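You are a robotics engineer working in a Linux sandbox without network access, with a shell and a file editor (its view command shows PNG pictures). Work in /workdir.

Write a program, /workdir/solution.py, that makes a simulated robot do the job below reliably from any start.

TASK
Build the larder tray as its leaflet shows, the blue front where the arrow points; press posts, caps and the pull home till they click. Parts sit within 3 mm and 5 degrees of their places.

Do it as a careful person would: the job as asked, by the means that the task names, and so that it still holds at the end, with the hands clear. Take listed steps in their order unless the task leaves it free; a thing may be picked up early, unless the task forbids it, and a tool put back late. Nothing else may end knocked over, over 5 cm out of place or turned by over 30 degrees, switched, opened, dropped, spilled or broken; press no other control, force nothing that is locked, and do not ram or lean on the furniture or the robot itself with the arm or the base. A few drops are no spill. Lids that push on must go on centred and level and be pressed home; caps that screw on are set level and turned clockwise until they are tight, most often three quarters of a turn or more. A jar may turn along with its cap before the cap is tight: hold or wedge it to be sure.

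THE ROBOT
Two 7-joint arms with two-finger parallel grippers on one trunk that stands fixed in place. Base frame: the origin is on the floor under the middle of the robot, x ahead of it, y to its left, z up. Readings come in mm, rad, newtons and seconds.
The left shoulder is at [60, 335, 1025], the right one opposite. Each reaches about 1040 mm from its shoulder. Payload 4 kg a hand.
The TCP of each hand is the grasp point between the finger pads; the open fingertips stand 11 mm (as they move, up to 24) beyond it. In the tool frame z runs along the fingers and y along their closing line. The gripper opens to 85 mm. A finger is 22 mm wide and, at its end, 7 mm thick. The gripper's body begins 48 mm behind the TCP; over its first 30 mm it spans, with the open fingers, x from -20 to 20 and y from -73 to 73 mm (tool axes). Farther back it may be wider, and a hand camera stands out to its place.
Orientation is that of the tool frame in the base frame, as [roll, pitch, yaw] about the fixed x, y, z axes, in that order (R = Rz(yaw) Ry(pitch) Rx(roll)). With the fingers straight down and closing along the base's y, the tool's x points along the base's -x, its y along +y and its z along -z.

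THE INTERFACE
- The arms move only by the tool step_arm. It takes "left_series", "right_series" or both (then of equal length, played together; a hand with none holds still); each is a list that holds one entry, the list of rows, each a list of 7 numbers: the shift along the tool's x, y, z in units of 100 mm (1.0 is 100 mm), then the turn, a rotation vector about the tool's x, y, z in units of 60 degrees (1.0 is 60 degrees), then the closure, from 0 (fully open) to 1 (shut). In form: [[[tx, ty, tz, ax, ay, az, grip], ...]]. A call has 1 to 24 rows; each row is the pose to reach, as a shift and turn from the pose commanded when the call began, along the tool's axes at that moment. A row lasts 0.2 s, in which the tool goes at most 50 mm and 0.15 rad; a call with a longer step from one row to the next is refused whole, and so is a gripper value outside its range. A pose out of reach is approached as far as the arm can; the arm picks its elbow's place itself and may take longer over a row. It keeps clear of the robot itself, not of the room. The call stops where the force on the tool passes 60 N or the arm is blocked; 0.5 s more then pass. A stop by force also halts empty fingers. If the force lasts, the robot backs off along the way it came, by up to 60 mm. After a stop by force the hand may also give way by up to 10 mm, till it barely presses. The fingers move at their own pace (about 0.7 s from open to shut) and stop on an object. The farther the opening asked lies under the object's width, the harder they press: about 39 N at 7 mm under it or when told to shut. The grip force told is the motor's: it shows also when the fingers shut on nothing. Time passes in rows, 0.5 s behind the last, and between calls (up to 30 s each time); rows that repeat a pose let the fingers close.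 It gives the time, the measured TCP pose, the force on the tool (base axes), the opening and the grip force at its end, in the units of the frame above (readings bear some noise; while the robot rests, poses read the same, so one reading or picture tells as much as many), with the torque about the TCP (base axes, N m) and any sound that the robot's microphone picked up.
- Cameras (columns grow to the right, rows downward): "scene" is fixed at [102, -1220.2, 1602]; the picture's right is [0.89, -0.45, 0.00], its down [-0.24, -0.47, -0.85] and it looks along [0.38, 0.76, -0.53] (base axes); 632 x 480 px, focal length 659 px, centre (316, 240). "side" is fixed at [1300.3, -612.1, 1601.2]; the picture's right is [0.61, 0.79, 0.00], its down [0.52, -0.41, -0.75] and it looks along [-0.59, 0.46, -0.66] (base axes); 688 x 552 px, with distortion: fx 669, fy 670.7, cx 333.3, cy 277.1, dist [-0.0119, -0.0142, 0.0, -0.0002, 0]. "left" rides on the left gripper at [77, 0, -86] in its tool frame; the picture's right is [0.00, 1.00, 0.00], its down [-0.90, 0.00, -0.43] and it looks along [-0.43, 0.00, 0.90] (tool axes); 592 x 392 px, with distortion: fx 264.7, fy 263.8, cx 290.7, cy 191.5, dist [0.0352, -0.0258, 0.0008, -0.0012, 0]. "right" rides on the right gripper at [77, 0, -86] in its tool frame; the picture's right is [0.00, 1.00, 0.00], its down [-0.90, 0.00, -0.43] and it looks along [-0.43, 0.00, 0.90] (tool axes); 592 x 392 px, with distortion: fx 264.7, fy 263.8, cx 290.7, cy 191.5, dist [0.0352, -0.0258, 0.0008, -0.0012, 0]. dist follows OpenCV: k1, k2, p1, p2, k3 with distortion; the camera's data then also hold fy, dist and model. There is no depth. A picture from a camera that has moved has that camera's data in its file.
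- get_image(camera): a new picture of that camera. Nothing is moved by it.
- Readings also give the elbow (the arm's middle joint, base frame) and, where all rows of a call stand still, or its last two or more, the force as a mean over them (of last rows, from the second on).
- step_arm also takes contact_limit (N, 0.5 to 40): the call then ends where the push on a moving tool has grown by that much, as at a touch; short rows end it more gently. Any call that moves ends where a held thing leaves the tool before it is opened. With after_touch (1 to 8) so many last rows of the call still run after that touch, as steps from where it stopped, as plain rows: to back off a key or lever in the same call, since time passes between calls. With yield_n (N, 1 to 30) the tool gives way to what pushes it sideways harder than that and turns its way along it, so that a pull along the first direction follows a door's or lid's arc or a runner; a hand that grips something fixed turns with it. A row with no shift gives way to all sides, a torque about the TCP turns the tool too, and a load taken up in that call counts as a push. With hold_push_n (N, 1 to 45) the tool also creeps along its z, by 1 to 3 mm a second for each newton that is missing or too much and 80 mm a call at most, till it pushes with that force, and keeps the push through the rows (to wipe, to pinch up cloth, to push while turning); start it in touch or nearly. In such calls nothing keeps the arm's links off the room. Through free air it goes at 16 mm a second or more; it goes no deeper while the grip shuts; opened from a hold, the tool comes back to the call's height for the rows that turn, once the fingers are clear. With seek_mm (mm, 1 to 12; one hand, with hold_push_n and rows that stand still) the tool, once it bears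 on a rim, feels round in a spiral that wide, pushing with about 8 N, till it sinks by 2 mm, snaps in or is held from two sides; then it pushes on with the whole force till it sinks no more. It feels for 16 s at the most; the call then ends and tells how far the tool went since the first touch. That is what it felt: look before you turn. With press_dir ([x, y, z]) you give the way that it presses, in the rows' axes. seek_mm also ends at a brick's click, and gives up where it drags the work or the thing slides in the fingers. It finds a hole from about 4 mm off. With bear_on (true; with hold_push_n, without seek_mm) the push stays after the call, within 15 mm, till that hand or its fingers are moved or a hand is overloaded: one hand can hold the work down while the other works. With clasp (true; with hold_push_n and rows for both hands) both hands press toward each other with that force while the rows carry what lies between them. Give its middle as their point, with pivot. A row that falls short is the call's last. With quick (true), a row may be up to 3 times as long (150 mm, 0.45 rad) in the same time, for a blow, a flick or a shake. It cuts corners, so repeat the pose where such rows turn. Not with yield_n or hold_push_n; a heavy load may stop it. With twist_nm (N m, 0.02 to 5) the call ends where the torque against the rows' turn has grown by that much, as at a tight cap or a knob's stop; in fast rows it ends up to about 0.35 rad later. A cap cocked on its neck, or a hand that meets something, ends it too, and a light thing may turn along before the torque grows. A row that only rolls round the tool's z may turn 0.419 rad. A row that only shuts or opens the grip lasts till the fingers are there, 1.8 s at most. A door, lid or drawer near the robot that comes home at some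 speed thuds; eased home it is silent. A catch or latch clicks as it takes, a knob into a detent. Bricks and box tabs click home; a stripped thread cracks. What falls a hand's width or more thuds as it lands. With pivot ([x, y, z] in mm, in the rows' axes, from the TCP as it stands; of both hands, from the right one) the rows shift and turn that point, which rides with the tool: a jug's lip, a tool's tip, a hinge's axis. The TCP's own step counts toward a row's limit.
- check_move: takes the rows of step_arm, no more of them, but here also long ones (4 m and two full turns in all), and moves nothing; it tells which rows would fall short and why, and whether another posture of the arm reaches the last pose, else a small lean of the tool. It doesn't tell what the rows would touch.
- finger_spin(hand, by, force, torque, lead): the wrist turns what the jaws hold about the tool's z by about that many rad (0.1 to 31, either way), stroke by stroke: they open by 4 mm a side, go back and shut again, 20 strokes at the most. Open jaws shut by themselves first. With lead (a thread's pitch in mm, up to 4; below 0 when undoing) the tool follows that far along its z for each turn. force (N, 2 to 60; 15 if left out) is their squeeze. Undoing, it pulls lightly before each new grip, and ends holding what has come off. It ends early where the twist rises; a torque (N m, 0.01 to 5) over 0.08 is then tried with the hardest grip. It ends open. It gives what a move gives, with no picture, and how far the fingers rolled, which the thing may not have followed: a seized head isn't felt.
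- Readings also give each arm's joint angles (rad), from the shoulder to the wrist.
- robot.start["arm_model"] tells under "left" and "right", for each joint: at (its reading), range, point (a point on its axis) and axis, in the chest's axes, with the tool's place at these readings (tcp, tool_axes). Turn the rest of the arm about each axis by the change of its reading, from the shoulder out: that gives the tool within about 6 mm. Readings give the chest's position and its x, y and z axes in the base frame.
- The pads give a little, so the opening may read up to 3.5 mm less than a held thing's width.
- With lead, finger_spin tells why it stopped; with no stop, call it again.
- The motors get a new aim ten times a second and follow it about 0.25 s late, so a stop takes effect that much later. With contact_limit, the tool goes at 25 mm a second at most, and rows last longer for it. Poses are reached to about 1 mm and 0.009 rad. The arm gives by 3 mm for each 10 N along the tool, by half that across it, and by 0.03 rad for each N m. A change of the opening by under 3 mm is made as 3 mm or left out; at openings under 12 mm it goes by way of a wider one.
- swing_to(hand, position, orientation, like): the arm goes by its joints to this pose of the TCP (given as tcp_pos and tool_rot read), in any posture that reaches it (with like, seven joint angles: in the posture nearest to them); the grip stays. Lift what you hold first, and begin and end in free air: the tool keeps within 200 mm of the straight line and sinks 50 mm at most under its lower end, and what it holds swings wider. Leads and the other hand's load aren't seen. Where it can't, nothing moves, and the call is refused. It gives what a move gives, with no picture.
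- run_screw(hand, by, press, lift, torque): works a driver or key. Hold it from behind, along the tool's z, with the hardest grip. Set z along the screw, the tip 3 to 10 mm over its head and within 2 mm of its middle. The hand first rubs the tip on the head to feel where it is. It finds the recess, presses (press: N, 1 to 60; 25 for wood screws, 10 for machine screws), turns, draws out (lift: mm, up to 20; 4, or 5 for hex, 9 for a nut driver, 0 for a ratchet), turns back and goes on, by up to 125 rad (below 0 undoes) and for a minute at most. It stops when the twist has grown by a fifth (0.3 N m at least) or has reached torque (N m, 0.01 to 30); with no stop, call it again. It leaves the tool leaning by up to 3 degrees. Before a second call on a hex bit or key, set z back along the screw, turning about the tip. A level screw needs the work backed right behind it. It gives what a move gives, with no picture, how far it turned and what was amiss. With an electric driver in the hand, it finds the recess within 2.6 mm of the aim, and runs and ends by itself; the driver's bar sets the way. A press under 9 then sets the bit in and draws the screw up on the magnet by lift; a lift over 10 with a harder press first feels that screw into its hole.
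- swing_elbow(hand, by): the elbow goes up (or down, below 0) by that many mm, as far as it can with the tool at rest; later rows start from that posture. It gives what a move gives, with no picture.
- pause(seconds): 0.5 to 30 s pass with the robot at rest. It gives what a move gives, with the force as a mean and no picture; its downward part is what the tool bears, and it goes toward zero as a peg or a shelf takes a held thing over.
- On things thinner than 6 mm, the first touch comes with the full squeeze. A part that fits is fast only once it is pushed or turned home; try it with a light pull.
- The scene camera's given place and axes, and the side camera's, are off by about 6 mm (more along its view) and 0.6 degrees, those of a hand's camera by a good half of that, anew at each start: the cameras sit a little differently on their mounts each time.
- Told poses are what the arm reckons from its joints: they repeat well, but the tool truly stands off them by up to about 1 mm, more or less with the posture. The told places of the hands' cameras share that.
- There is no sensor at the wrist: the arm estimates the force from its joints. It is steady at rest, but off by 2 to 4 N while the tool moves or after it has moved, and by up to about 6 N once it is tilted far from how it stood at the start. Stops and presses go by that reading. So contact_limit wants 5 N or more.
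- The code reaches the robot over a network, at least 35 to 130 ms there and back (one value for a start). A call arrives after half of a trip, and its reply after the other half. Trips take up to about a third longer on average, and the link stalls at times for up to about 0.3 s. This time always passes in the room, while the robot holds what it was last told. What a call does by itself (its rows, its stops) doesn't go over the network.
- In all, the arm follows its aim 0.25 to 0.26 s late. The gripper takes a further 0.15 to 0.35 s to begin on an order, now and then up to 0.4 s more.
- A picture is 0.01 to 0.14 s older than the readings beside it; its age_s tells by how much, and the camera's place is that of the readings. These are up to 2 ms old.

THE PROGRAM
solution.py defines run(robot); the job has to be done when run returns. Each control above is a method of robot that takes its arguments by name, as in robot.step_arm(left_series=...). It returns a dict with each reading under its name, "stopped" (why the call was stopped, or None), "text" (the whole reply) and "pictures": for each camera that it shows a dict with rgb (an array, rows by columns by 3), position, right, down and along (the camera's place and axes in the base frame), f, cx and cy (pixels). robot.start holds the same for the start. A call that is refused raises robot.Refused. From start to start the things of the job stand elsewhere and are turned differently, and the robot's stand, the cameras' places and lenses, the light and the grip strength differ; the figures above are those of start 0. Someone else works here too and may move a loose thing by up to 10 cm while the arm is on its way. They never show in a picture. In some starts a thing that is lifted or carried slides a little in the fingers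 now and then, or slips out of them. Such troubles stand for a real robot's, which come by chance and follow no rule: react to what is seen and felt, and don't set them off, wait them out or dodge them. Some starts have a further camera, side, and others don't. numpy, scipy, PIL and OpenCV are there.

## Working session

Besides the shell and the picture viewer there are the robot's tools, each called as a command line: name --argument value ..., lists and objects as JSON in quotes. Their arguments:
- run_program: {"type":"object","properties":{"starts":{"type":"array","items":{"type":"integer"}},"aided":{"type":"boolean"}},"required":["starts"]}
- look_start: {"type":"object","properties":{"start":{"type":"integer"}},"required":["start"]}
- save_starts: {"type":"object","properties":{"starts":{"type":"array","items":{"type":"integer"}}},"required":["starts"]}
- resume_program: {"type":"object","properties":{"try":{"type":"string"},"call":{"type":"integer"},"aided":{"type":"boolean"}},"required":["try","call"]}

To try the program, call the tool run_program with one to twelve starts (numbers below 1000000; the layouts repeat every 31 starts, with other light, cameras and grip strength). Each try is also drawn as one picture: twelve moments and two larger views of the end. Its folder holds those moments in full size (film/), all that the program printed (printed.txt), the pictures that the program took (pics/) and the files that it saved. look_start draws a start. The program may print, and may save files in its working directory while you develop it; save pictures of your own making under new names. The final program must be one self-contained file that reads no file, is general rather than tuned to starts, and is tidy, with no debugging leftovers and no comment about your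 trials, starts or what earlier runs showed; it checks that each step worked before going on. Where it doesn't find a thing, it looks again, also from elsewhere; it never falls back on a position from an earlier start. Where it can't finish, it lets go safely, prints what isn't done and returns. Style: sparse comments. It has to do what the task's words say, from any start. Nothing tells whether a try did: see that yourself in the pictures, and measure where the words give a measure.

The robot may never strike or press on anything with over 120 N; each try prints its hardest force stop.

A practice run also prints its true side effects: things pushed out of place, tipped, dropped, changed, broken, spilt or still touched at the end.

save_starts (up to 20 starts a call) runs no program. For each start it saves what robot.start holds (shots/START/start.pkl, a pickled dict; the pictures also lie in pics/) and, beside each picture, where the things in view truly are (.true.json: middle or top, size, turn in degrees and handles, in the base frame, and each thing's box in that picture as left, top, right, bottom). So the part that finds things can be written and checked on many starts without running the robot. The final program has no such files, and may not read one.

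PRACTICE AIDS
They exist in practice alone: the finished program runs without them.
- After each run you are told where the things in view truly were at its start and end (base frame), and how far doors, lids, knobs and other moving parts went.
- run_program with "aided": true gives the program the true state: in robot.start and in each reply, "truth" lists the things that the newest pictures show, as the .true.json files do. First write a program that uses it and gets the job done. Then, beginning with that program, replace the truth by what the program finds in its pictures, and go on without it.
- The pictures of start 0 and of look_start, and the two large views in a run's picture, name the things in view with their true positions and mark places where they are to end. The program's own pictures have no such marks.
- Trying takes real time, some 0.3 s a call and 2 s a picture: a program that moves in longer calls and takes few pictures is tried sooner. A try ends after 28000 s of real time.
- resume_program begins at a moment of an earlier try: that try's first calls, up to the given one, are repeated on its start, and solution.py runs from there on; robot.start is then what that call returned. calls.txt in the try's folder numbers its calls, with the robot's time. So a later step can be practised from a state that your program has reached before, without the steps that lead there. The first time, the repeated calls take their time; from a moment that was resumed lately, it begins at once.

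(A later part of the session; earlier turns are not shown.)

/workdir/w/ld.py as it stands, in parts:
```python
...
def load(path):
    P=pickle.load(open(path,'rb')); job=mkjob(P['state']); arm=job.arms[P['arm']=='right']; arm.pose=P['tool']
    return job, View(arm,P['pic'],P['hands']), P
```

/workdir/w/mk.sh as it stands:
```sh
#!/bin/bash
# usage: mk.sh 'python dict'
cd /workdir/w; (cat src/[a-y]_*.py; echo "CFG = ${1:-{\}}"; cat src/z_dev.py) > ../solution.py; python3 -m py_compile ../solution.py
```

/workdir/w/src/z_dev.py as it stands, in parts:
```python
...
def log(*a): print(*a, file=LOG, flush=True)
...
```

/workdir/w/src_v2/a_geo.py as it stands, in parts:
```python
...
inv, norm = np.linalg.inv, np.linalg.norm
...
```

```bash
cd /workdir/runs/026_start102; awk '($1>=660 && $1<=672)||($1>=745 && $1<=756)||($1>=856 && $1<=868)' moves.txt | sed 's/ q \[.*\] e \[[^]]*\]//' | cut -c1-200; grep -v "check:" log.txt | cut -c1-220 | sed -n 1,200p | grep -v "fit\[" | head -70
```

```text
660 897.6 step_arm r 9 p [667.0, -480.3, 827.7] f [0.6, -0.1, -0.2] w 85.2 0.0 
661 899.2 step_arm r 1 p [667.1, -479.9, 828.0] f [1.5, 0.4, -0.4] w 35.5 0.1 
664 900.5 step_arm r 2 p [668.3, -480.8, 798.8] f [0.5, 0.5, -0.2] w 35.5 0.1 
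665 902.5 step_arm r 5 p [668.2, -481.0, 768.5] f [0.7, 0.8, 0.5] w 35.5 0.1 
666 903.8 step_arm r 1 p [668.1, -481.1, 768.6] f [0.9, 0.0, 0.2] w 27.2 46.5 
667 905.0 step_arm r 3 p [668.1, -481.1, 768.6] f [0.9, 0.0, 0.3] w 27.2 47.6 
668 906.9 step_arm r 4 p [668.5, -481.6, 796.7] f [0.8, 0.6, -1.9] w 27.2 46.9 
670 908.6 step_arm r 24 p [667.5, -469.0, 916.5] f [0.0, -0.6, -0.6] w 0.0 37.6 heard: thud | stopped in row 5 (right hand): the held thing left the tool; the commanded pose is now the measured one
671 910.5 step_arm r 4 p [667.1, -469.6, 946.6] f [0.6, 0.5, -0.7] w 0.0 37.6 
745 1002.8 step_arm r 22 p [672.9, -481.1, 826.2] f [0.7, 0.5, 0.0] w 0.0 37.2 
746 1004.2 step_arm r 1 p [673.0, -481.0, 826.2] f [0.6, 0.5, -0.3] w 36.0 0.1 
749 1005.5 step_arm r 2 p [675.5, -480.5, 798.0] f [0.2, 0.1, 0.7] w 36.0 0.1 
750 1007.6 step_arm r 4 p [675.1, -479.8, 767.8] f [1.5, 0.0, 0.9] w 36.0 0.1 
751 1008.7 step_arm r 1 p [675.1, -479.8, 767.8] f [1.5, -0.2, 0.9] w 26.9 46.6 
752 1009.9 step_arm r 3 p [675.1, -479.8, 767.8] f [1.5, -0.2, 1.0] w 26.9 46.6 
753 1011.8 step_arm r 4 p [675.5, -479.9, 796.0] f [0.3, 0.3, -2.0] w 26.9 46.5 
755 1014.4 step_arm r 15 p [643.0, -244.0, 906.3] f [-0.7, 0.0, -0.4] w 0.0 37.7 heard: thud | stopped in row 10 (right hand): the held thing left the tool; the commanded pose is now the measured one
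756 1016.4 step_arm r 5 p [643.0, -244.4, 936.8] f [-0.8, -0.3, -1.0] w 0.0 38.1 
856 1144.9 step_arm l 16 p [481.0, 490.6, 1044.8] f [-0.5, 0.0, -1.8] w 85.2 0.1 
858 1147.0 step_arm r 7 p [759.0, -130.3, 842.9] f [-1.8, -0.4, 0.4] w 0.0 37.9 
859 1148.5 step_arm r 1 p [759.0, -130.4, 843.0] f [-1.9, -0.5, 0.4] w 65.6 0.1 
862 1150.1 step_arm r 2 p [760.5, -129.7, 811.0] f [-1.3, 0.0, 1.6] w 65.6 0.1 
863 1152.0 step_arm r 4 p [761.0, -129.7, 781.3] f [-0.6, -0.3, 2.0] w 65.6 0.0 
864 1153.9 step_arm r 1 p [761.0, -129.9, 781.5] f [-3.7, -3.3, 7.2] w 55.9 46.5 
865 1155.1 step_arm r 3 p [761.0, -129.9, 781.5] f [-2.2, -1.3, 5.1] w 55.9 46.4 
866 1156.5 step_arm r 4 p [760.8, -130.2, 808.4] f [-1.2, -0.5, -0.8] w 44.9 0.1 stopped in row 3 (right hand): the held thing left the tool; the commanded pose is now the measured one
867 1158.5 step_arm r 4 p [760.5, -130.3, 838.8] f [-0.9, -0.2, -1.8] w 0.0 37.3 
== cap 2 call 561 t=764.8 real=0 robot=0
  plan cap 2: right cost 15 pitch 20 dir [-0.01  0.8  -0.6 ] tcp [-4.98  0.   28.29] roll 0 strain [-46.  86.  91.] goal [  90. -150.   96.] (0.2s)
  plan cap 3: right cost 25 pitch 20 dir [ 0.35  0.4  -0.85] tcp [-3.82  0.   31.29] roll 8 strain [-24.  40.  14.] goal [  90. -150.   96.] (0.3s)
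  plan cap 4: right cost 39 pitch 20 dir [-0.14  0.2  -0.97] tcp [ 0.    7.82 31.29] roll 8 strain [-80.  88.  81.] goal [  90. -150.   96.] (0.3s)
  plan cap 2: right cost 15 pitch 20 dir [-0.01  0.8  -0.6 ] tcp [-4.98  0.   28.29] roll 0 strain [-46.  86.  91.] goal [  90. -150.   96.] (0.2s)
  setback at call 571
the wrist could not carry cap 2 from there pick < mount < mount < persist < build < build < run
== setback call 571 t=791.9 real=30 robot=28
== cap 2 call 580 t=798.2 real=38 robot=36
  plan cap 2: right cost 15 pitch 30 dir [-0.05  0.04 -1.  ] tcp [ 2.14 -0.   28.26] roll 0 strain [-53.  53.  83.] goal [  90. -150.   96.] (0.2s)
  plan cap 3: right cost 25 pitch 20 dir [ 0.35  0.4  -0.85] tcp [-3.82  0.   31.29] roll 8 strain [-24.  40.  14.] goal [  90. -150.   96.] (0.3s)
  plan cap 4: right cost 39 pitch 20 dir [-0.14  0.2  -0.97] tcp [ 0.    7.82 31.29] roll 8 strain [-80.  88.  81.] goal [  90. -150.   96.] (0.4s)
  plan cap 2: right cost 15 pitch 30 dir [-0.05  0.04 -1.  ] tcp [ 2.14 -0.   28.26] roll 0 strain [-53.  53.  83.] goal [  90. -150.   96.] (0.3s)
   [617] heard: snap
== cap 3 call 618 t=846.5 real=117 robot=110
  plan cap 3: right cost 27 pitch 30 dir [ 0.5   0.4  -0.77] tcp [-2.14  0.   28.26] roll 8 strain [-7. 35. 15.] goal [-90. 150.  96.] (0.4s)
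  plan cap 4: right cost 40 pitch 30 dir [-0.12  0.03 -0.99] tcp [ 0.    4.85 31.26] roll 8 strain [-81.  81.  77.] goal [-90. 150.  96.] (0.3s)
  plan cap 3: right cost 27 pitch 30 dir [ 0.5   0.4  -0.77] tcp [-2.14  0.   28.26] roll 8 strain [-7. 35. 15.] goal [-90. 150.  96.] (0.3s)
  setback at call 624
cap 3 was not found pick < mount < mount < persist < build < build < run
== setback call 624 t=856.7 real=130 robot=121
== cap 3 call 641 t=870.6 real=145 robot=134
  cap[647-656] spot [ -45. -547.  -12.] q [0.92] [ -43.12 -551.24  -21.84] up [0.01 0.   1.  ] 
  plan cap 3: right cost 13 pitch 30 dir [ 0.49 -0.1  -0.87] tcp [-6.14  0.   28.26] roll 0 strain [-1.  2.  3.] goal [-90. 150.  96.] (0.2s)
  plan cap 4: right cost 17 pitch 30 dir [ 0.    0.04 -1.  ] tcp [ 0.    2.14 28.26] roll 0 strain [-65.  65.  81.] goal [-90. 150.  96.] (0.2s)
  plan cap 3: right cost 13 pitch 30 dir [ 0.49 -0.1  -0.87] tcp [-6.14  0.   28.26] roll 0 strain [-1.  2.  3.] goal [-90. 150.  96.] (0.2s)
   [670] heard: thud | stopped in row 5 (right hand): the held thing left the tool; the commanded pose is now the measured one
  setback at call 670
cap 3 slipped out of the fingers move < try_travel < travel < place < mount < mount < persist
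== setback call 670 t=908.6 real=184 robot=168
== cap 3 call 686 t=922.1 real=199 robot=180
  cap[691-700] spot [ -38. -547.  -12.] q [0.91] [ -36.3  -550.84  -21.96] up [ 0. -0.  1.] 
  plan cap 3: right cost 18 pitch 40 dir [ 0.64  0.04 -0.77] tcp [-0.   -7.83 27.43] roll 0 strain [14. 21. 22.] goal [-90. 150.  96.] (0.3s)
  plan cap 4: right cost 17 pitch 30 dir [ 0.    0.04 -1.  ] tcp [ 0.    2.14 28.26] roll 0 strain [-65.  65.  81.] goal [-90. 150.  96.] (0.2s)
  plan cap 3: right cost 17 pitch 30 dir [ 0.    0.04 -1.  ] tcp [ 0.    2.14 28.26] roll 0 strain [-65.  65.  81.] goal [-90. 150.  96.] (0.2s)
   [740] heard: snap
== cap 4 call 741 t=993.8 real=305 robot=277
  plan cap 4: right cost 8 pitch 20 dir [ 0.34  0.02 -0.94] tcp [-0.   -4.98 28.29] roll 0 strain [-23.  24.  18.] goal [ -90. -150.   96.] (0.2s)
  plan cap 4: right cost 8 pitch 20 dir [ 0.34  0.02 -0.94] tcp [-0.   -4.98 28.29] roll 0 strain [-23.  24.  18.] goal [ -90. -150.   96.] (0.2s)
   [755] heard: thud | stopped in row 10 (right hand): the held thing left the tool; the commanded pose is now the measured one
  setback at call 755
cap 4 slipped out of the fingers move < try_travel < travel < place < mount < mount < persist
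== setback call 755 t=1014.4 real=332 robot=303
== cap 4 call 769 t=1026.1 real=346 robot=315
  cap[772-781] spot [ -26. -363.  -12.] q [0.88] [ -29.05 -362.52   -9.11] up [-0.01 -0.06 -1.  ] 
  plan cap 4: none
  plan cap 4: right cost 94 pitch 140 dir [ 0.64 -0.03 -0.77] tcp [ -0.    11.83 -15.43] roll 0 strain [18. 19.  3.] goal [-150.  -366.    -2.9] (1.0s)
  cap[804-816] spot [-150. -360.   -3.] q [0.84] [-148.75 -360.52   -2.9 ] up [ 0.04  1.   -0.  ] 
  plan cap 4: right cost 39 pitch 50 dir [-0.03 -0.64 -0.76] tcp [ 0.   14.08 28.83] roll 0 strain [-50.  71.  77.] goal [ -90. -150.   96.] (0.4s)
  plan cap 4: right cost 39 pitch 50 dir [-0.03 -0.64 -0.76] tcp [ 0.   14.08 28.83] roll 0 strain [-50.  71.  77.] goal [ -90. -150.   96.] (0.4s)
   [853] heard: snap
== pull call 854 t=1140.4 real=508 robot=460
  plan pull: right cost 29 pitch 55 dir [-0.    0.82 -0.57] tcp [6.43 0.   6.98] roll 0 strain [-33.  79.  57.] goal [  0. 159.  94.] (0.3s)
   [866] stopped in row 3 (right hand): the held thing left the tool; the commanded pose is now the measured one
  setback at call 866
pull slipped out of the fingers move < pick < mount < mount < persist < build < build
== setback call 866 t=1156.5 real=531 robot=482
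== pull call 874 t=1166.2 real=543 robot=492
  plan pull: right cost 41 pitch 55 dir [-0.01  0.8  -0.6 ] tcp [5.33 0.   9.98] roll 0 strain [-36.  80.  55.] goal [  0. 159.  94.] (0.2s)
   [917] heard: snap
end 922 658
```

View /workdir/runs/026_start102/film.png

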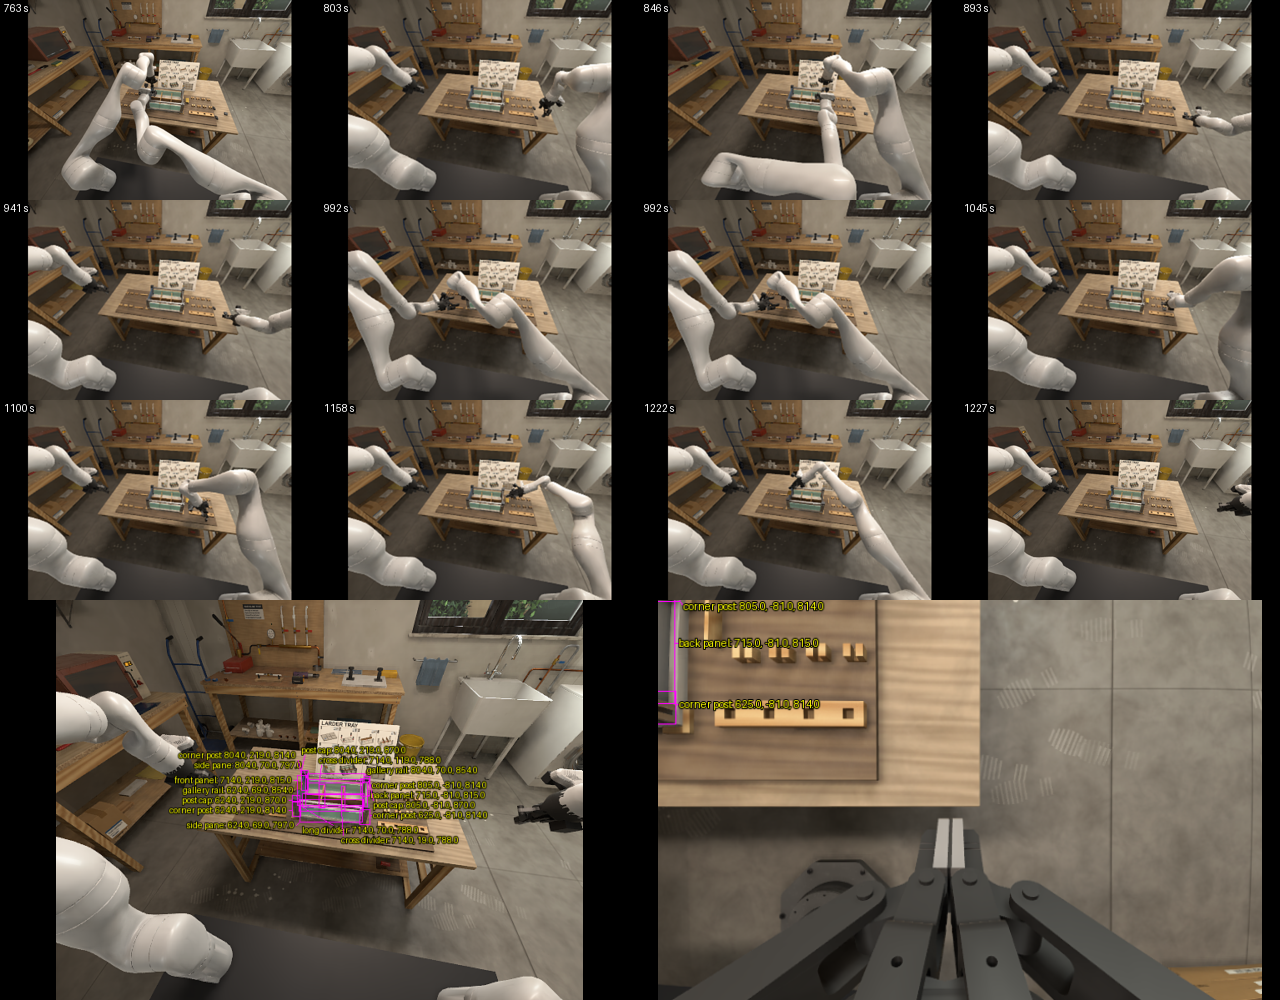

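```bash
cd /workdir/runs; for r in 021* 022* 023* 024* 026*; do echo $r; python3 - $r <<'E'
import sys,re,numpy as np
out=[];n=0
for l in open(sys.argv[1]+'/log.txt'):
    if l.startswith('== '): n=0
    m=re.match(r'\s+fit\[(\d+)\] t=(\d+) (.*?) q=(\S+) moved\[(.*?)\]',l)
    if m:
        n+=1; v=np.array(m[5].split(),float)
        if n==2: out.append(f'{m[3]}:{np.linalg.norm(v[:3]):.1f}/{np.linalg.norm(v[3:]):.1f}')
print('  '+'  '.join(out))
E
done; grep "fit\[" 026*/log.txt | sed -n 1,60p | cut -c1-170 | grep -n "moved" | awk 'NR<45'
```

```text
021_start5
  post 1:1.1/0.1  post 2:2.0/0.3  post 3:1.3/0.4  post 4:1.9/0.3  long divider:0.8/0.8  cross divider 1:1.0/0.8  cross divider 2:0.6/0.4
022_start5
  side pane 1:1.4/0.7  side pane 2:1.5/0.6  back panel:1.4/0.6  front panel:2.1/0.7  rail 1:0.9/0.3  rail 2:1.1/0.7  cap 1:0.7/1.1  cap 2:1.0/0.5  cap 3:2.4/4.5  cap 4:0.8/0.9  pull:2.3/3.4  pull:1.2/1.1
023_start102
  post 1:2.4/0.1  post 2:2.1/0.4  post 3:2.5/0.4  post 4:1.6/0.1  long divider:1.8/0.7  cross divider 1:2.0/0.6  cross divider 2:2.0/0.5  side pane 1:1.4/0.4  side pane 2:2.2/0.9  back panel:2.9/0.8  front panel:2.2/0.9  rail 1:1.5/0.4  rail 2:1.7/0.6  cap 1:1.4/0.9
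024_start123
  cap 4:0.6/0.7  post 1:3.4/1.5  post 2:2.1/0.4  post 3:0.3/0.6  post 4:2.0/0.2  long divider:1.4/0.4  cross divider 1:1.6/2.1  cross divider 2:1.0/0.2  side pane 1:1.1/0.4  side pane 2:1.6/0.4  back panel:1.5/0.5  front panel:2.3/0.5  rail 1:1.3/0.3  rail 2:1.5/0.9  cap 1:0.5/1.8  cap 2:0.7/1.6  cap 3:1.6/3.2  cap 4:0.4/1.8  pull:0.9/4.1
026_start102
  cap 2:5.8/1.1  cap 3:0.0/0.0  cap 3:0.0/0.0  cap 3:2.7/2.2  cap 4:0.0/0.0  cap 4:0.9/1.3  pull:1.3/1.2
1:  fit[567] t=777 cap 2 q=0.80/0.54 moved[-0.55  0.66  0.38  0.93  0.18  1.53]  true[-1.    0.13 -1.37] yaw -90.0 tilt 34
2:  fit[580] t=798 cap 2 q=0.88/0.00 moved[-0.66  0.04 -0.22  0.04  0.97  0.46]  true[-0.94  0.48 -0.88] yaw -90.0 tilt 34
3:  fit[584] t=805 cap 2 q=0.85/0.00 moved[ 0.17  0.02 -0.05  0.02 -0.05 -0.01]  true[-0.92  0.32 -0.93] yaw -90.0 tilt 34
4:  fit[597] t=824 cap 2 q=0.78/0.94 moved[-1.94  0.59 -5.41  0.06 -1.04  0.32] seat[-3.36  1.13 16.7  -0.12 -1.25  0.08] true[ 0.01 -0.6   0.59] yaw 0.0 tilt 1
5:  fit[600] t=826 cap 2 q=0.82/0.89 moved[-0.03  0.12  0.14 -0.1   0.09  0.12] seat[-0.01  0.6  20.94  0.04  0.16  0.15] true[-0.14 -0.94  0.35] yaw 0.0 tilt 0
6:  fit[605] t=830 cap 2 q=0.49/0.92 moved[ 0.09 -0.24 -0.39 -0.04 -0.14 -0.07] seat[-0.31 -0.27  1.64  0.11 -0.09  0.06] true[-0.31 -0.92  0.64] yaw 0.0 tilt 0
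7:  fit[610] t=836 cap 2 q=0.83/0.93 moved[-0.06 -0.22  1.51 -0.08  0.2   0.28] seat[ 0.13 -0.2   1.51 -0.08  0.21  0.23] true[-0.02 -0.85 -0.22] yaw 1.0 tilt 0
8:  fit[624] t=857 cap 3 q=0.48/0.78 moved[ 0.  0.  0. -0. -0. -0.]  
9:  fit[633] t=863 cap 3 q=0.36/0.00 moved[ 0.  0.  0. -0. -0. -0.]  
10:  fit[641] t=871 cap 3 q=0.56/0.95 moved[ 0.  0. -0.  0. -0. -0.] seat[-0.79 -1.09 -0.    0.   -0.    0.34] 
11:  fit[662] t=899 cap 3 q=0.76/0.00 moved[ 0.79 -0.71  0.07  0.04 -0.02 -0.54]  
12:  fit[678] t=915 cap 3 q=0.48/0.78 moved[ 0.  0.  0. -0.  0.  0.]  
13:  fit[686] t=922 cap 3 q=0.35/0.95 moved[ 0.  0.  0.  0. -0. -0.] seat[-0.03 -0.47  0.    0.   -0.    0.03] 
14:  fit[707] t=952 cap 3 q=0.73/0.00 moved[ 0.83 -0.18  0.12 -0.02 -0.27 -0.5 ]  true[-1.49 -0.02 -1.12] yaw -179.0 tilt 35
15:  fit[719] t=968 cap 3 q=0.82/0.77 moved[-0.95 -0.68 -2.42  2.19 -0.04 -0.07] seat[-0.79  0.75 21.    2.11 -0.37 -0.16] true[-0.28 -0.58  0.29] yaw -91.0 tilt 3
16:  fit[722] t=970 cap 3 q=0.72/0.80 moved[-0.29 -0.56 -0.69 -0.54  0.02 -0.09] seat[-0.66 -1.15 20.06 -0.55  0.3   0.15] true[-1.    0.36  1.23] yaw -90.0 tilt 1
17:  fit[727] t=976 cap 3 q=0.85/0.73 moved[ 0.15 -0.14  0.81 -0.23  0.07 -0.2 ] seat[-0.13 -0.31  3.11 -0.26 -0.02 -0.09] true[-0.19 -0.07  0.17] yaw -90.0 tilt 1
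18:  fit[732] t=982 cap 3 q=0.81/0.80 moved[-0.32 -0.64  1.24 -0.44  0.93  0.03] seat[-0.2  -0.6   1.24 -0.44  0.93  0.02] true[-0.5   0.03  0.04] yaw -90.0 tilt 0
19:  fit[747] t=1004 cap 4 q=0.82/0.00 moved[-0.3   0.23  0.11 -0.04 -0.06  0.22]  
20:  fit[763] t=1021 cap 4 q=0.43/0.89 moved[0. 0. 0. 0. 0. 0.]  
21:  fit[769] t=1026 cap 4 q=0.51/0.94 moved[ 0.  0.  0.  0. -0. -0.] seat[ 0.11 -0.12  0.    0.   -0.   -0.02] 
22:  fit[785] t=1045 cap 4 q=0.90/0.72 moved[-0.36 -0.3  -0.03  0.    0.01  0.15]  
23:  fit[797] t=1064 cap 4 q=0.80/0.76 moved[ 0.87  0.06 -0.27  1.27 -0.06  0.15]  
24:  fit[800] t=1065 cap 4 q=0.82/0.77 moved[ 0.17 -0.06  0.15  0.11 -0.38 -0.04]  
25:  fit[822] t=1100 cap 4 q=0.92/0.00 moved[ 1.07  0.2  -0.04 -0.06 -0.3   0.  ]  
26:  fit[834] t=1117 cap 4 q=0.88/0.89 moved[-0.3   0.77  0.56  0.82  0.08 -0.17] seat[-0.32  0.42 22.68  0.51  0.1  -0.09] 
27:  fit[839] t=1122 cap 4 q=0.79/0.86 moved[-0.12 -0.23 -0.47 -0.04  0.12  0.1 ] seat[-0.17 -0.08  1.7   0.07  0.14 -0.07] 
28:  fit[844] t=1127 cap 4 q=0.88/0.96 moved[-0.01 -0.11  0.98  0.72 -0.15 -0.11] seat[ 0.18 -0.14  0.98  0.72 -0.16 -0.17] 
29:  fit[860] t=1148 pull q=0.86/0.71 moved[ 0.33 -1.37 -1.74  0.    0.    0.11]  
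30:  fit[874] t=1166 pull q=0.94/0.87 moved[  1.44  -0.33 -27.41   1.6    1.95   0.2 ]  
31:  fit[878] t=1172 pull q=0.86/0.79 moved[ 0.29  0.3  -0.09 -0.    0.    0.35]  
32:  fit[890] t=1189 pull q=0.84/0.58 moved[-0.83  0.18  0.98 -0.25 -1.15 -0.27] seat[ 0.27 -0.31 24.45 -0.44 -1.39 -0.48] 
33:  fit[893] t=1190 pull q=0.84/0.54 moved[ 0.06 -0.39  0.05 -0.24  0.07 -0.25] seat[-1.06  1.94 24.15 -0.06  0.11 -0.29] 
34:  fit[898] t=1196 pull q=0.86/0.47 moved[ 0.06 -0.23  1.23 -0.16  4.45  0.21] seat[-0.36  2.9  16.42 -0.13  3.93  0.33] 
35:  fit[903] t=1200 pull q=0.89/0.65 moved[-0.05 -0.18 -0.47  0.07 -1.5   0.02] seat[-0.24 -1.2   5.37  0.22 -1.24 -0.19] 
36:  fit[908] t=1205 pull q=0.76/0.70 moved[-0.2  -0.15  2.03  1.35  2.6  -0.09] seat[ 0.23 -0.18  2.03  1.35  2.6  -0.08] 
```

```bash
cd /workdir/runs/026_start102; ls v*.jpg | head -12; python3 - <<'E'
import pickle,glob,numpy as np
for f in sorted(glob.glob('p0*.pkl'))[:22]:
    P=pickle.load(open(f,'rb'))
    print(f,P['arm'],[ (np.round(t['centre']).astype(int).tolist()) for t in P['truth'] or [] if 'cap' in str(t.get('name',t.get('what','')))])
E
awk '($1>=584 && $1<=624)' moves.txt | sed 's/ q \[.*\] e \[[^]]*\]//' | grep " r " | cut -c1-120 | head -40
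```

```text
v0567_cap2.jpg
v0580_cap2.jpg
v0584_cap2.jpg
v0597_cap2.jpg
v0600_cap2.jpg
v0605_cap2.jpg
v0610_cap2.jpg
v0624_cap3.jpg
v0633_cap3.jpg
v0641_cap3.jpg
v0662_cap3.jpg
v0678_cap3.jpg
p0567.pkl right [[715, -385, 753], [805, 220, 870], [610, -385, 753]]
p0577.pkl right [[715, -385, 753], [805, 220, 870], [610, -385, 753]]
p0580.pkl right [[715, -385, 753], [805, 220, 870], [610, -385, 753]]
p0584.pkl right [[715, -385, 753], [805, 220, 870], [610, -385, 753]]
p0596.pkl left [[715, -385, 753], [805, 220, 870], [809, -81, 887]]
p0597.pkl right [[715, -385, 753], [805, 220, 870], [809, -81, 887]]
p0599.pkl left [[715, -385, 753], [805, 220, 870], [805, -81, 891]]
p0600.pkl right [[715, -385, 753], [805, 220, 870], [805, -81, 891]]
p0604.pkl left [[715, -385, 753], [805, 220, 870], [805, -80, 872]]
p0605.pkl right [[715, -385, 753], [805, 220, 870], [805, -80, 872]]
p0609.pkl left [[715, -385, 753], [805, 220, 870], [805, -80, 871]]
p0610.pkl right [[715, -385, 753], [805, 220, 870], [805, -80, 871]]
p0624.pkl right [[715, -385, 753], [805, 220, 870], [805, -80, 870]]
p0630.pkl right [[715, -385, 753], [805, 220, 870], [805, -80, 870]]
p0633.pkl right [[715, -385, 753], [805, 220, 870], [805, -80, 870]]
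p0638.pkl left [[715, -385, 753], [805, 220, 870], [805, -80, 870]]
p0641.pkl left [[715, -385, 753], [805, 220, 870], [805, -80, 870]]
p0647.pkl right [[715, -385, 753], [805, 220, 870], [805, -80, 870]]
p0650.pkl right [[715, -385, 753], [805, 220, 870], [805, -80, 870]]
p0653.pkl right [[715, -385, 753], [805, 220, 870], [805, -80, 870]]
p0656.pkl right [[715, -385, 753], [805, 220, 870], [805, -80, 870]]
p0662.pkl right [[715, -385, 753], [805, 220, 870], [805, -80, 870]]
586 806.5 step_arm r 2 p [613.5, -395.7, 803.9] f [-0.3, 0.4, -0.3] w 35.5 0.1 
587 808.5 step_arm r 5 p [612.2, -395.0, 773.9] f [1.1, 0.0, 1.0] w 35.5 0.0 
588 809.8 step_arm r 1 p [612.2, -395.0, 774.0] f [1.2, 0.1, 1.0] w 27.2 46.6 
589 811.0 step_arm r 3 p [612.2, -395.0, 774.0] f [1.1, -0.1, 1.1] w 27.2 46.8 
590 812.8 step_arm r 4 p [611.9, -395.3, 802.5] f [0.8, -0.1, -1.3] w 27.2 46.2 
592 816.9 step_arm r 17 p [804.9, -79.9, 914.1] f [0.7, -0.2, -1.4] w 26.9 46.8 
598 825.7 step_arm r 2 p [800.4, -79.3, 918.1] f [1.5, 1.0, -1.4] w 26.9 46.7 
601 827.3 step_arm r 2 p [800.4, -79.2, 917.9] f [1.4, 0.9, -1.5] w 26.9 46.5 
602 828.7 step_arm r 4 p [800.4, -78.8, 906.1] f [1.2, 0.6, -0.3] w 26.9 47.1 
603 830.4 step_arm r 6 p [800.7, -78.5, 899.2] f [-0.1, -0.7, -0.1] w 26.9 46.8 
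606 833.0 step_arm r 4 p [800.9, -78.5, 898.7] f [-0.4, -0.6, 3.5] w 26.9 47.2 
607 834.2 step_arm r 1 p [800.5, -78.7, 896.5] f [0.0, 0.7, -1.1] w 35.5 0.1 
608 835.8 step_arm r 5 p [800.2, -78.4, 946.5] f [1.5, 0.3, -1.8] w 35.5 0.0 
612 837.5 step_arm r 2 p [802.5, -78.9, 928.7] f [1.3, 1.0, -1.8] w 35.5 0.0 
613 838.9 step_arm r 1 p [802.5, -79.0, 928.6] f [1.3, 1.0, -1.6] w 0.0 37.3 
614 840.2 step_arm r 4 p [802.1, -79.6, 905.5] f [0.9, -0.9, 0.5] w 0.0 37.4 
615 841.8 step_arm r 5 p [802.6, -78.9, 903.9] f [0.1, 0.2, 8.2] w 0.0 37.3 
616 843.1 step_arm r 4 p [802.6, -78.8, 903.9] f [1.8, 0.0, 8.6] w 0.0 37.1 
617 844.5 step_arm r 4 p [802.5, -79.0, 902.8] f [2.1, -0.8, 7.0] w 0.0 36.8 heard: snap
618 846.5 step_arm r 7 p [802.3, -78.9, 943.7] f [1.2, -0.5, -1.8] w 0.0 37.0 
622 855.3 step_arm r 12 p [673.4, -415.5, 830.7] f [0.4, -0.3, -0.6] w 0.0 37.7 
623 856.7 step_arm r 1 p [673.5, -415.4, 830.7] f [0.4, -0.4, -0.5] w 38.8 0.1 
```

```bash
cd /workdir; w/mk.sh '{}'
```

```text
(no output)
```

run_program --starts '[1013,1003,1007]'

```text
start 1013: the program ran to its end; ended at 1060 s after 788 calls; force stops 0; side effects: none; picture: runs/027_start1013/film.png
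truly, at the start (base frame, mm): side pane middle [695.0, 290.0, 785.0], turned 0.0 degrees; gallery rail middle [695.0, 135.0, 770.0], turned 0.0 degrees; side pane middle [695.0, 240.0, 785.0], turned 0.0 degrees; gallery rail middle [695.0, 87.0, 770.0], turned 0.0 degrees; front panel middle [763.0, -548.0, 803.0], turned -90.0 degrees; back panel middle [763.0, -496.0, 803.0], turned -90.0 degrees; long divider middle [695.0, 188.0, 781.0], turned 0.0 degrees; cross divider middle [763.0, -444.0, 781.0], turned -90.0 degrees; cross divider middle [763.0, -392.0, 781.0], turned -90.0 degrees; corner post middle [625.0, -371.0, 811.0], turned -90.0 degrees; post cap middle [560.0, -370.0, 758.0], turned -90.0 degrees; corner post middle [625.0, -427.0, 811.0], turned -90.0 degrees; post cap middle [558.0, -311.0, 758.0], turned 152.0 degrees; corner post middle [625.0, -483.0, 811.0], turned -90.0 degrees; post cap middle [571.0, -494.0, 758.0], turned 41.0 degrees; corner post middle [625.0, -539.0, 811.0], turned -90.0 degrees
truly, at the end (base frame, mm): side pane middle [625.0, -129.0, 797.0], turned -90.0 degrees; gallery rail middle [805.0, -129.0, 854.0], turned 90.0 degrees; side pane middle [806.0, -130.0, 797.0], turned 90.0 degrees; gallery rail middle [625.0, -129.0, 854.0], turned -90.0 degrees; front panel middle [715.0, 21.0, 815.0], turned -90.0 degrees; back panel middle [715.0, -279.0, 815.0], turned -90.0 degrees; long divider middle [715.0, -129.0, 788.0], turned -90.0 degrees; cross divider middle [715.0, -79.0, 788.0], turned -90.0 degrees; cross divider middle [715.0, -179.0, 788.0], turned -90.0 degrees; corner post middle [806.0, 20.0, 814.0], turned 0.0 degrees; post cap middle [626.0, 21.0, 870.0], turned -90.0 degrees; corner post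 middle [805.0, -280.0, 814.0], turned 0.0 degrees; post cap middle [806.0, 20.0, 870.0], turned -180.0 degrees; corner post middle [626.0, 21.0, 814.0], turned 0.0 degrees; post cap middle [625.0, -279.0, 870.0], turned 90.0 degrees; corner post middle [625.0, -279.0, 814.0], turned -90.0 degrees
  fit[102] t=149 post 1 q=0.71/0.95 moved[-0.16  1.7  -4.38  0.24  0.13 -0.18] seat[-0.18  1.36  0.25  0.26  0.26 -0.3 ] 
  fit[520] t=703 rail 1 q=0.91/0.65 moved[ 0.03 -1.24  0.16 -5.58 -0.01 -0.06] seat[ 0.08 -1.29  0.16 -5.58 -0.02  0.02] 
  setback at call 520
Setback: rail 1 does not sit right
  fit[531] t=716 rail 1 q=0.93/0.94 moved[ 0.37  1.09 -0.41  4.94  0.09 -0.02] seat[ 0.48  0.16 -0.36 -0.64  0.07  0.01] 
  fit[582] t=785 cap 1 q=0.62/0.95 moved[ 0.15  5.22 -1.19  1.11 -1.14 -1.03] seat[-0.21  5.33  1.5   1.05 -1.23 -1.05] 
  fit[681] t=924 cap 4 q=0.40/0.62 moved[ 0.  0.  0.  0. -0. -0.]  
  setback at call 681
Setback: cap 4 was not found
  fit[688] t=930 cap 4 q=0.59/0.53 moved[ 0.  0.  0.  0. -0. -0.]  
  fit[694] t=935 cap 4 q=0.48/0.93 moved[ 0.  0.  0. -0. -0. -0.] seat[-0.19 -0.66  0.   -0.   -0.    0.01] 
  fit[759] t=1024 pull q=0.57/0.41 moved[-0.03 -0.78  0.2   1.63  3.98 -0.43] seat[ 0.23 -2.53 24.63  1.44  3.99 -0.38] 
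  fit[762] t=1026 pull q=0.57/0.60 moved[-0.42  0.39 -0.47  0.11 -1.07  0.07] seat[-0.24 -0.06 23.84  0.1  -0.99 -0.16] 
The tray is built.
end 788 1742

start 1003: the program ran to its end; ended at 1006 s after 757 calls; force stops 0; side effects: none; picture: runs/027_start1003/film.png
truly, at the start (base frame, mm): side pane middle [695.0, 490.0, 785.0], turned 0.0 degrees; gallery rail middle [695.0, 335.0, 770.0], turned 0.0 degrees; side pane middle [695.0, 440.0, 785.0], turned 0.0 degrees; gallery rail middle [695.0, 287.0, 770.0], turned 0.0 degrees; front panel middle [763.0, -348.0, 803.0], turned -90.0 degrees; back panel middle [763.0, -296.0, 803.0], turned -90.0 degrees; long divider middle [695.0, 388.0, 781.0], turned 0.0 degrees; cross divider middle [763.0, -244.0, 781.0], turned -90.0 degrees; cross divider middle [763.0, -192.0, 781.0], turned -90.0 degrees; corner post middle [625.0, -171.0, 811.0], turned -90.0 degrees; post cap middle [536.0, -158.0, 758.0], turned 16.0 degrees; corner post middle [625.0, -227.0, 811.0], turned -90.0 degrees; post cap middle [545.0, -90.0, 758.0], turned 113.0 degrees; corner post middle [625.0, -283.0, 811.0], turned -90.0 degrees; post cap middle [560.0, -286.0, 758.0], turned -90.0 degrees; corner post middle [625.0, -339.0, 811.0], turned -90.0 degrees
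truly, at the end (base frame, mm): side pane middle [624.0, 68.0, 797.0], turned -90.0 degrees; gallery rail middle [805.0, 69.0, 854.0], turned -90.0 degrees; side pane middle [804.0, 70.0, 797.0], turned -90.0 degrees; gallery rail middle [625.0, 69.0, 854.0], turned -90.0 degrees; front panel middle [715.0, 219.0, 815.0], turned -90.0 degrees; back panel middle [715.0, -80.0, 815.0], turned -90.0 degrees; long divider middle [715.0, 70.0, 788.0], turned -90.0 degrees; cross divider middle [715.0, 120.0, 788.0], turned -90.0 degrees; cross divider middle [715.0, 20.0, 788.0], turned -90.0 degrees; corner post middle [804.0, 220.0, 814.0], turned 0.0 degrees; post cap middle [804.0, 220.0, 870.0], turned 0.0 degrees; corner post middle [805.0, -80.0, 814.0], turned 0.0 degrees; post cap middle [624.0, 219.0, 870.0], turned 179.0 degrees; corner post middle [624.0, 219.0, 814.0], turned -90.0 degrees; post cap middle [805.0, -80.0, 870.0], turned -90.0 degrees; corner post middle [625.0, -81.0, 814.0], turned -90.0 degrees
  fit[512] t=686 rail 1 q=0.86/0.56 moved[0.28 0.91 0.01 3.29 0.11 0.03] seat[0.38 0.77 0.01 3.29 0.11 0.05] 
  fit[643] t=868 cap 3 q=0.86/0.87 moved[ 0.91 -0.37  0.15 -3.96  0.05  0.06] seat[ 0.59 -0.4  22.39 -4.18 -0.15  0.02] 
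  fit[654] t=875 cap 3 q=0.77/0.81 moved[ 0.06  0.59 -0.64  3.35  1.07  0.24] seat[0.08 0.04 2.13 3.38 1.   0.47] 
  fit[729] t=974 pull q=0.83/0.47 moved[-0.28 -0.68  0.66 -0.09  4.93  0.2 ] seat[ 0.59 -1.15 25.07 -0.21  4.92  0.14] 
The tray is built.
end 757 1674

start 1007: the program ran to its end; ended at 540 s after 388 calls; force stops 0; side effects: none; picture: runs/027_start1007/film.png
truly, at the start (base frame, mm): side pane middle [695.0, 440.0, 785.0], turned 0.0 degrees; gallery rail middle [695.0, 285.0, 770.0], turned 0.0 degrees; side pane middle [695.0, 390.0, 785.0], turned 0.0 degrees; gallery rail middle [695.0, 237.0, 770.0], turned 0.0 degrees; front panel middle [763.0, -398.0, 803.0], turned -90.0 degrees; back panel middle [763.0, -346.0, 803.0], turned -90.0 degrees; long divider middle [695.0, 338.0, 781.0], turned 0.0 degrees; cross divider middle [763.0, -294.0, 781.0], turned -90.0 degrees; cross divider middle [763.0, -242.0, 781.0], turned -90.0 degrees; corner post middle [625.0, -221.0, 811.0], turned -90.0 degrees; post cap middle [526.0, -62.0, 756.0], turned -63.0 degrees; corner post middle [625.0, -277.0, 811.0], turned -90.0 degrees; post cap middle [564.0, -185.0, 758.0], turned 170.0 degrees; corner post middle [625.0, -333.0, 811.0], turned -90.0 degrees; post cap middle [554.0, -274.0, 758.0], turned 4.0 degrees; corner post middle [625.0, -389.0, 811.0], turned -90.0 degrees
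truly, at the end (base frame, mm): side pane middle [695.0, 440.0, 785.0], turned 0.0 degrees; gallery rail middle [695.0, 285.0, 770.0], turned 0.0 degrees; side pane middle [695.0, 390.0, 785.0], turned 0.0 degrees; gallery rail middle [695.0, 237.0, 770.0], turned 0.0 degrees; front panel middle [763.0, -398.0, 803.0], turned -90.0 degrees; back panel middle [763.0, -346.0, 803.0], turned -90.0 degrees; long divider middle [719.0, 20.0, 788.0], turned -90.0 degrees; cross divider middle [763.0, -294.0, 781.0], turned -90.0 degrees; cross divider middle [715.0, -126.0, 817.0], turned -147.0 degrees; corner post middle [804.0, 170.0, 814.0], turned -1.0 degrees; post cap middle [526.0, -62.0, 756.0], turned -62.0 degrees; corner post middle [805.0, -130.0, 814.0], turned -179.0 degrees; post cap middle [564.0, -185.0, 758.0], turned 170.0 degrees; corner post middle [624.0, 170.0, 814.0], turned -90.0 degrees; post cap middle [554.0, -274.0, 758.0], turned 4.0 degrees; corner post middle [625.0, -130.0, 814.0], turned -90.0 degrees
   [289] stopped in row 10 (right hand): the held thing left the tool; the commanded pose is now the measured one
  setback at call 289
Setback: cross divider 1 slipped out of the fingers
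  fit[302] t=426 cross divider 1 q=0.38/0.92 moved[0. 0. 0. 0. 0. 0.] seat[  1.09  -1.93 118.73  -0.19  -0.11   0.06] 
  setback at call 318
Setback: cross divider 1 is lost
  fit[329] t=464 cross divider 1 q=0.59/0.92 moved[-0.  0.  0.  0. -0. -0.] seat[ 0.11  0.45 -0.    0.    0.    0.12] 
  fit[335] t=469 cross divider 1 q=0.49/0.83 moved[ 0.  0.  0.  0. -0. -0.]  
  setback at call 335
Setback: cross divider 1 is lost
  fit[346] t=486 cross divider 1 q=0.58/0.91 moved[ 0.  0.  0.  0. -0. -0.] seat[ 0.24  0.46 -0.    0.    0.    0.11] 
  setback at call 352
Setback: cross divider 1 is lost
  fit[363] t=508 cross divider 1 q=0.00/0.93 moved[0. 0. 0. 0. 0. 0.] seat[ 0.3   0.26 -0.    0.    0.    0.1 ] 
  fit[369] t=513 cross divider 1 q=0.53/0.82 moved[-0.  0.  0.  0.  0.  0.]  
  setback at call 369
Setback: cross divider 1 is lost
  fit[380] t=530 cross divider 1 q=0.58/0.91 moved[-0. -0.  0. -0.  0. -0.] seat[ 0.27  0.33 -0.    0.    0.    0.11] 
  fit[386] t=535 cross divider 1 q=0.93/0.86 moved[ -0.6  -55.19   0.22  -3.34  -0.02  -0.24]  
  setback at call 386
Setback: cross divider 1 cannot be gripped
  setback at call 386
Stopped: too many setbacks in one step
Not done: cross divider 1, cross divider 2, side pane 1, side pane 2, back panel, front panel, rail 1, rail 2, cap 1, cap 2, cap 3, cap 4, pull
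end 388 852
```

```bash
cd /workdir; ls runs | tail -5; cd runs/027_start1007; awk '($1>=278 && $1<=300)' moves.txt | sed 's/ q \[.*\] e \[[^]]*\]//' | cut -c1-200; grep "plan\|^==" log.txt | cut -c1-200 | tail -22; ls v03*.jpg
```

```text
025_start102
026_start102
027_start1003
027_start1007
027_start1013
279 393.9 step_arm r 12 p [729.5, -242.1, 865.2] f [-0.7, -0.4, -0.7] w 85.1 0.0 
280 395.4 step_arm r 1 p [729.3, -241.9, 865.7] f [0.6, -0.5, -0.7] w 15.1 0.1 
283 396.9 step_arm r 2 p [729.0, -243.2, 835.8] f [-0.2, -1.0, 1.9] w 15.1 0.1 
284 398.8 step_arm r 4 p [728.1, -242.0, 805.9] f [-0.8, 1.3, -0.1] w 15.1 0.0 
285 400.0 step_arm r 1 p [728.1, -242.0, 806.0] f [-0.7, 1.4, 0.1] w 5.9 39.4 
286 401.2 step_arm r 3 p [728.1, -242.0, 806.0] f [-1.1, 1.4, -0.1] w 5.9 39.8 
287 403.1 step_arm r 4 p [728.7, -242.3, 834.1] f [-0.5, 0.7, 0.0] w 5.9 39.1 
289 405.6 step_arm r 12 p [681.4, -32.2, 931.7] f [-0.4, 0.0, 1.0] w 0.0 31.2 stopped in row 10 (right hand): the held thing left the tool; the commanded pose is now the measured one
290 407.5 step_arm r 5 p [681.6, -32.9, 961.9] f [-0.3, 1.8, -0.7] w 0.0 30.3 
292 411.4 step_arm r 16 p [479.4, -489.7, 1045.1] f [-0.6, -0.5, 0.3] w 0.0 31.4 
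294 415.0 step_arm l 15 p [671.4, 7.4, 998.8] f [0.5, 2.0, 0.4] w 14.8 0.1 
295 416.8 step_arm l 1 p [671.4, 7.6, 999.1] f [0.4, 1.7, 0.6] w 84.8 0.1 
298 420.5 step_arm l 15 p [481.0, 490.3, 1044.2] f [1.1, -0.5, 0.9] w 84.8 0.1 
300 424.0 step_arm r 14 p [671.0, -71.5, 999.5] f [-1.2, 1.0, -1.1] w 0.0 30.8 
  plan cap 2: right cost 11 pitch 20 dir [ 0.26  0.21 -0.94] tcp [ 0.    4.98 28.29] roll 0 strain [-18.  25.  54.] goal [-150.    0.  -16.] (0.2s)
  plan cap 3: right cost 8 pitch 20 dir [ 0.32  0.04 -0.95] tcp [ 4.98 -0.   28.29] roll 0 strain [-6.  6.  2.] goal [-150.    0.  -16.] (0.2s)
  plan cap 4: left cost 8 pitch 20 dir [ 0.33 -0.06 -0.94] tcp [ 0.    4.98 28.29] roll 0 strain [-42.  45.  35.] goal [-150.    0.  -16.] (0.2s)
== post 1 call 78 t=115.2 real=122 robot=106
  plan post 1: left cost 6 pitch 25 dir [-0.   -0.42 -0.91] tcp [ 0.    2.41 85.43] roll 0 strain [-59.  67.  38.] goal [ 90. 150.   0.] (0.0s)
== post 2 call 119 t=174.7 real=245 robot=227
  plan post 2: right cost 10 pitch 20 dir [ 0.    0.34 -0.94] tcp [-0.   -1.9  85.35] roll 0 strain [-53.  61.  85.] goal [  90. -150.    0.] (0.0s)
== post 3 call 163 t=231.4 real=363 robot=343
  plan post 3: right cost 7 pitch 20 dir [ 0.    0.34 -0.94] tcp [-0.   -1.9  85.35] roll 0 strain [-56.  63.  90.] goal [-90. 150.   0.] (0.0s)
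== post 4 call 202 t=282.9 real=475 robot=450
  plan post 4: right cost 0 pitch 20 dir [ 0.34 -0.   -0.94] tcp [-1.9   0.   85.35] roll 0 strain [-24.  24.   6.] goal [ -90. -150.    0.] (0.0s)
== long divider call 242 t=336.9 real=591 robot=561
  plan long divider: left cost 7 pitch 20 dir [ 0.34 -0.   -0.94] tcp [-3.72  0.   50.73] roll 0 strain [-25.  25.   1.] goal [ 0.  0. -5.] (0.2s)
== cross divider 1 call 273 t=381.5 real=674 robot=639
  plan cross divider 1: right cost 9 pitch 20 dir [ 0.34 -0.   -0.94] tcp [-33.72   0.    50.73] roll 0 strain [-32.  32.   8.] goal [  0. -50.  -5.] (0.3s)
== setback call 289 t=405.6 real=707 robot=671
== setback call 318 t=446.8 real=758 robot=718
== setback call 335 t=468.8 real=779 robot=737
== setback call 352 t=490.7 real=802 robot=757
== setback call 369 t=512.9 real=824 robot=777
== cross divider 1 call 386 t=535.0 real=848 robot=798
  plan cross divider 1: none
v0302_crossdivider1.jpg
v0312_crossdivider1.jpg
v0318_crossdivider1.jpg
v0329_crossdivider1.jpg
v0335_crossdivider1.jpg
v0346_crossdivider1.jpg
v0352_crossdivider1.jpg
v0363_crossdivider1.jpg
v0369_crossdivider1.jpg
v0380_crossdivider1.jpg
v0386_crossdivider1.jpg
```

View /workdir/runs/027_start1007/film.png

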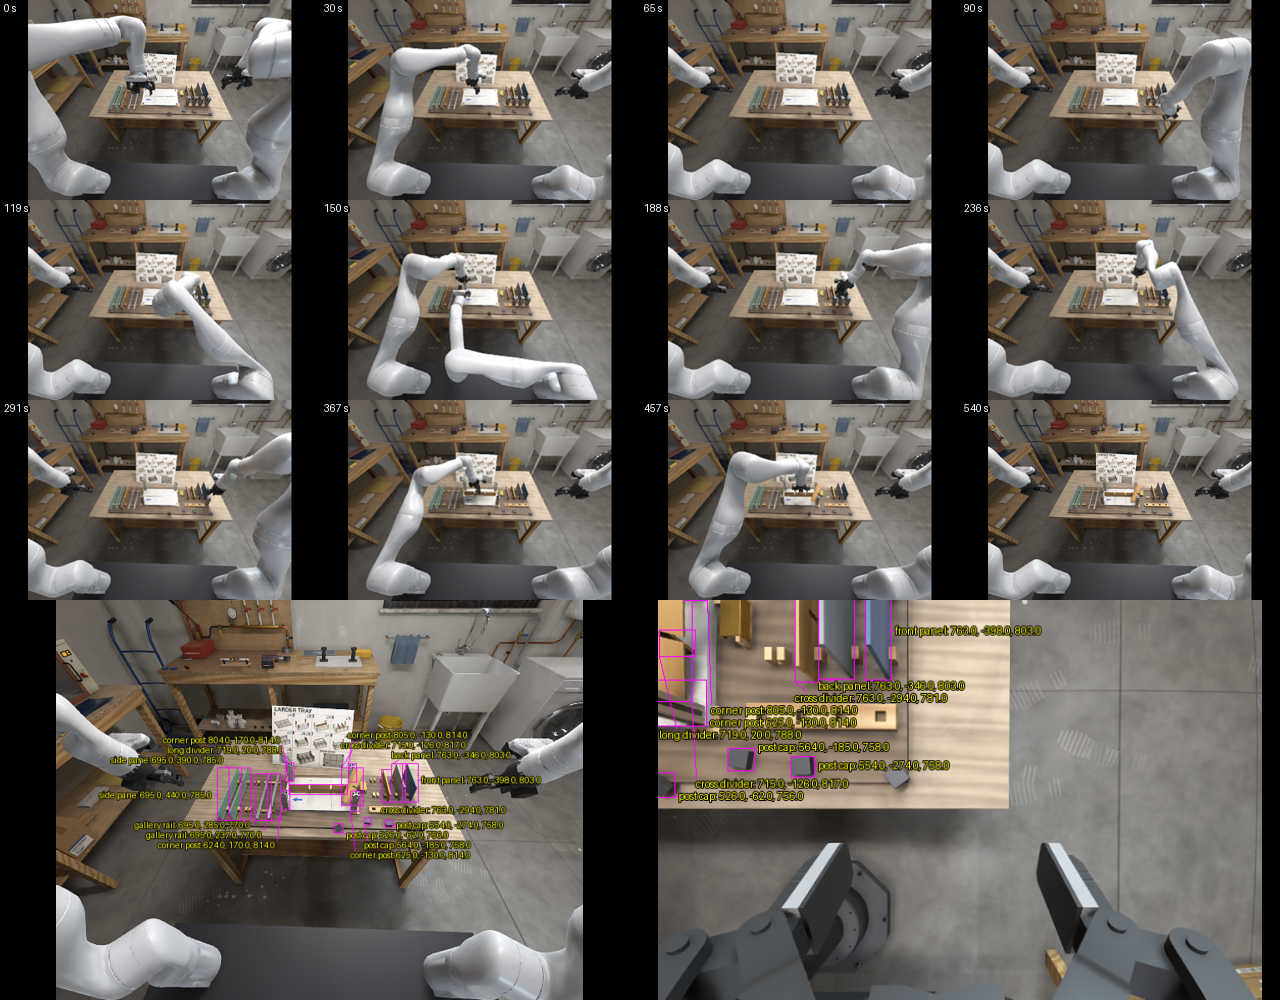

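```bash
cd /workdir/runs/027_start1007; python3 - <<'E'
import cv2,numpy as np
a=cv2.imread('v0302_crossdivider1.jpg'); b=cv2.imread('v0312_crossdivider1.jpg')
im=np.vstack([a,b]); cv2.imwrite('/workdir/w/tmp.jpg',cv2.resize(im,None,fx=0.62,fy=0.62,interpolation=cv2.INTER_AREA))
E
sed -n 284,291p calls.txt
```

```text
284 398.8 s step_arm
285 400.0 s step_arm
286 401.2 s step_arm
287 403.1 s step_arm
288 403.2 s check_move
289 405.6 s step_arm
290 407.5 s step_arm
291 407.6 s check_move
```

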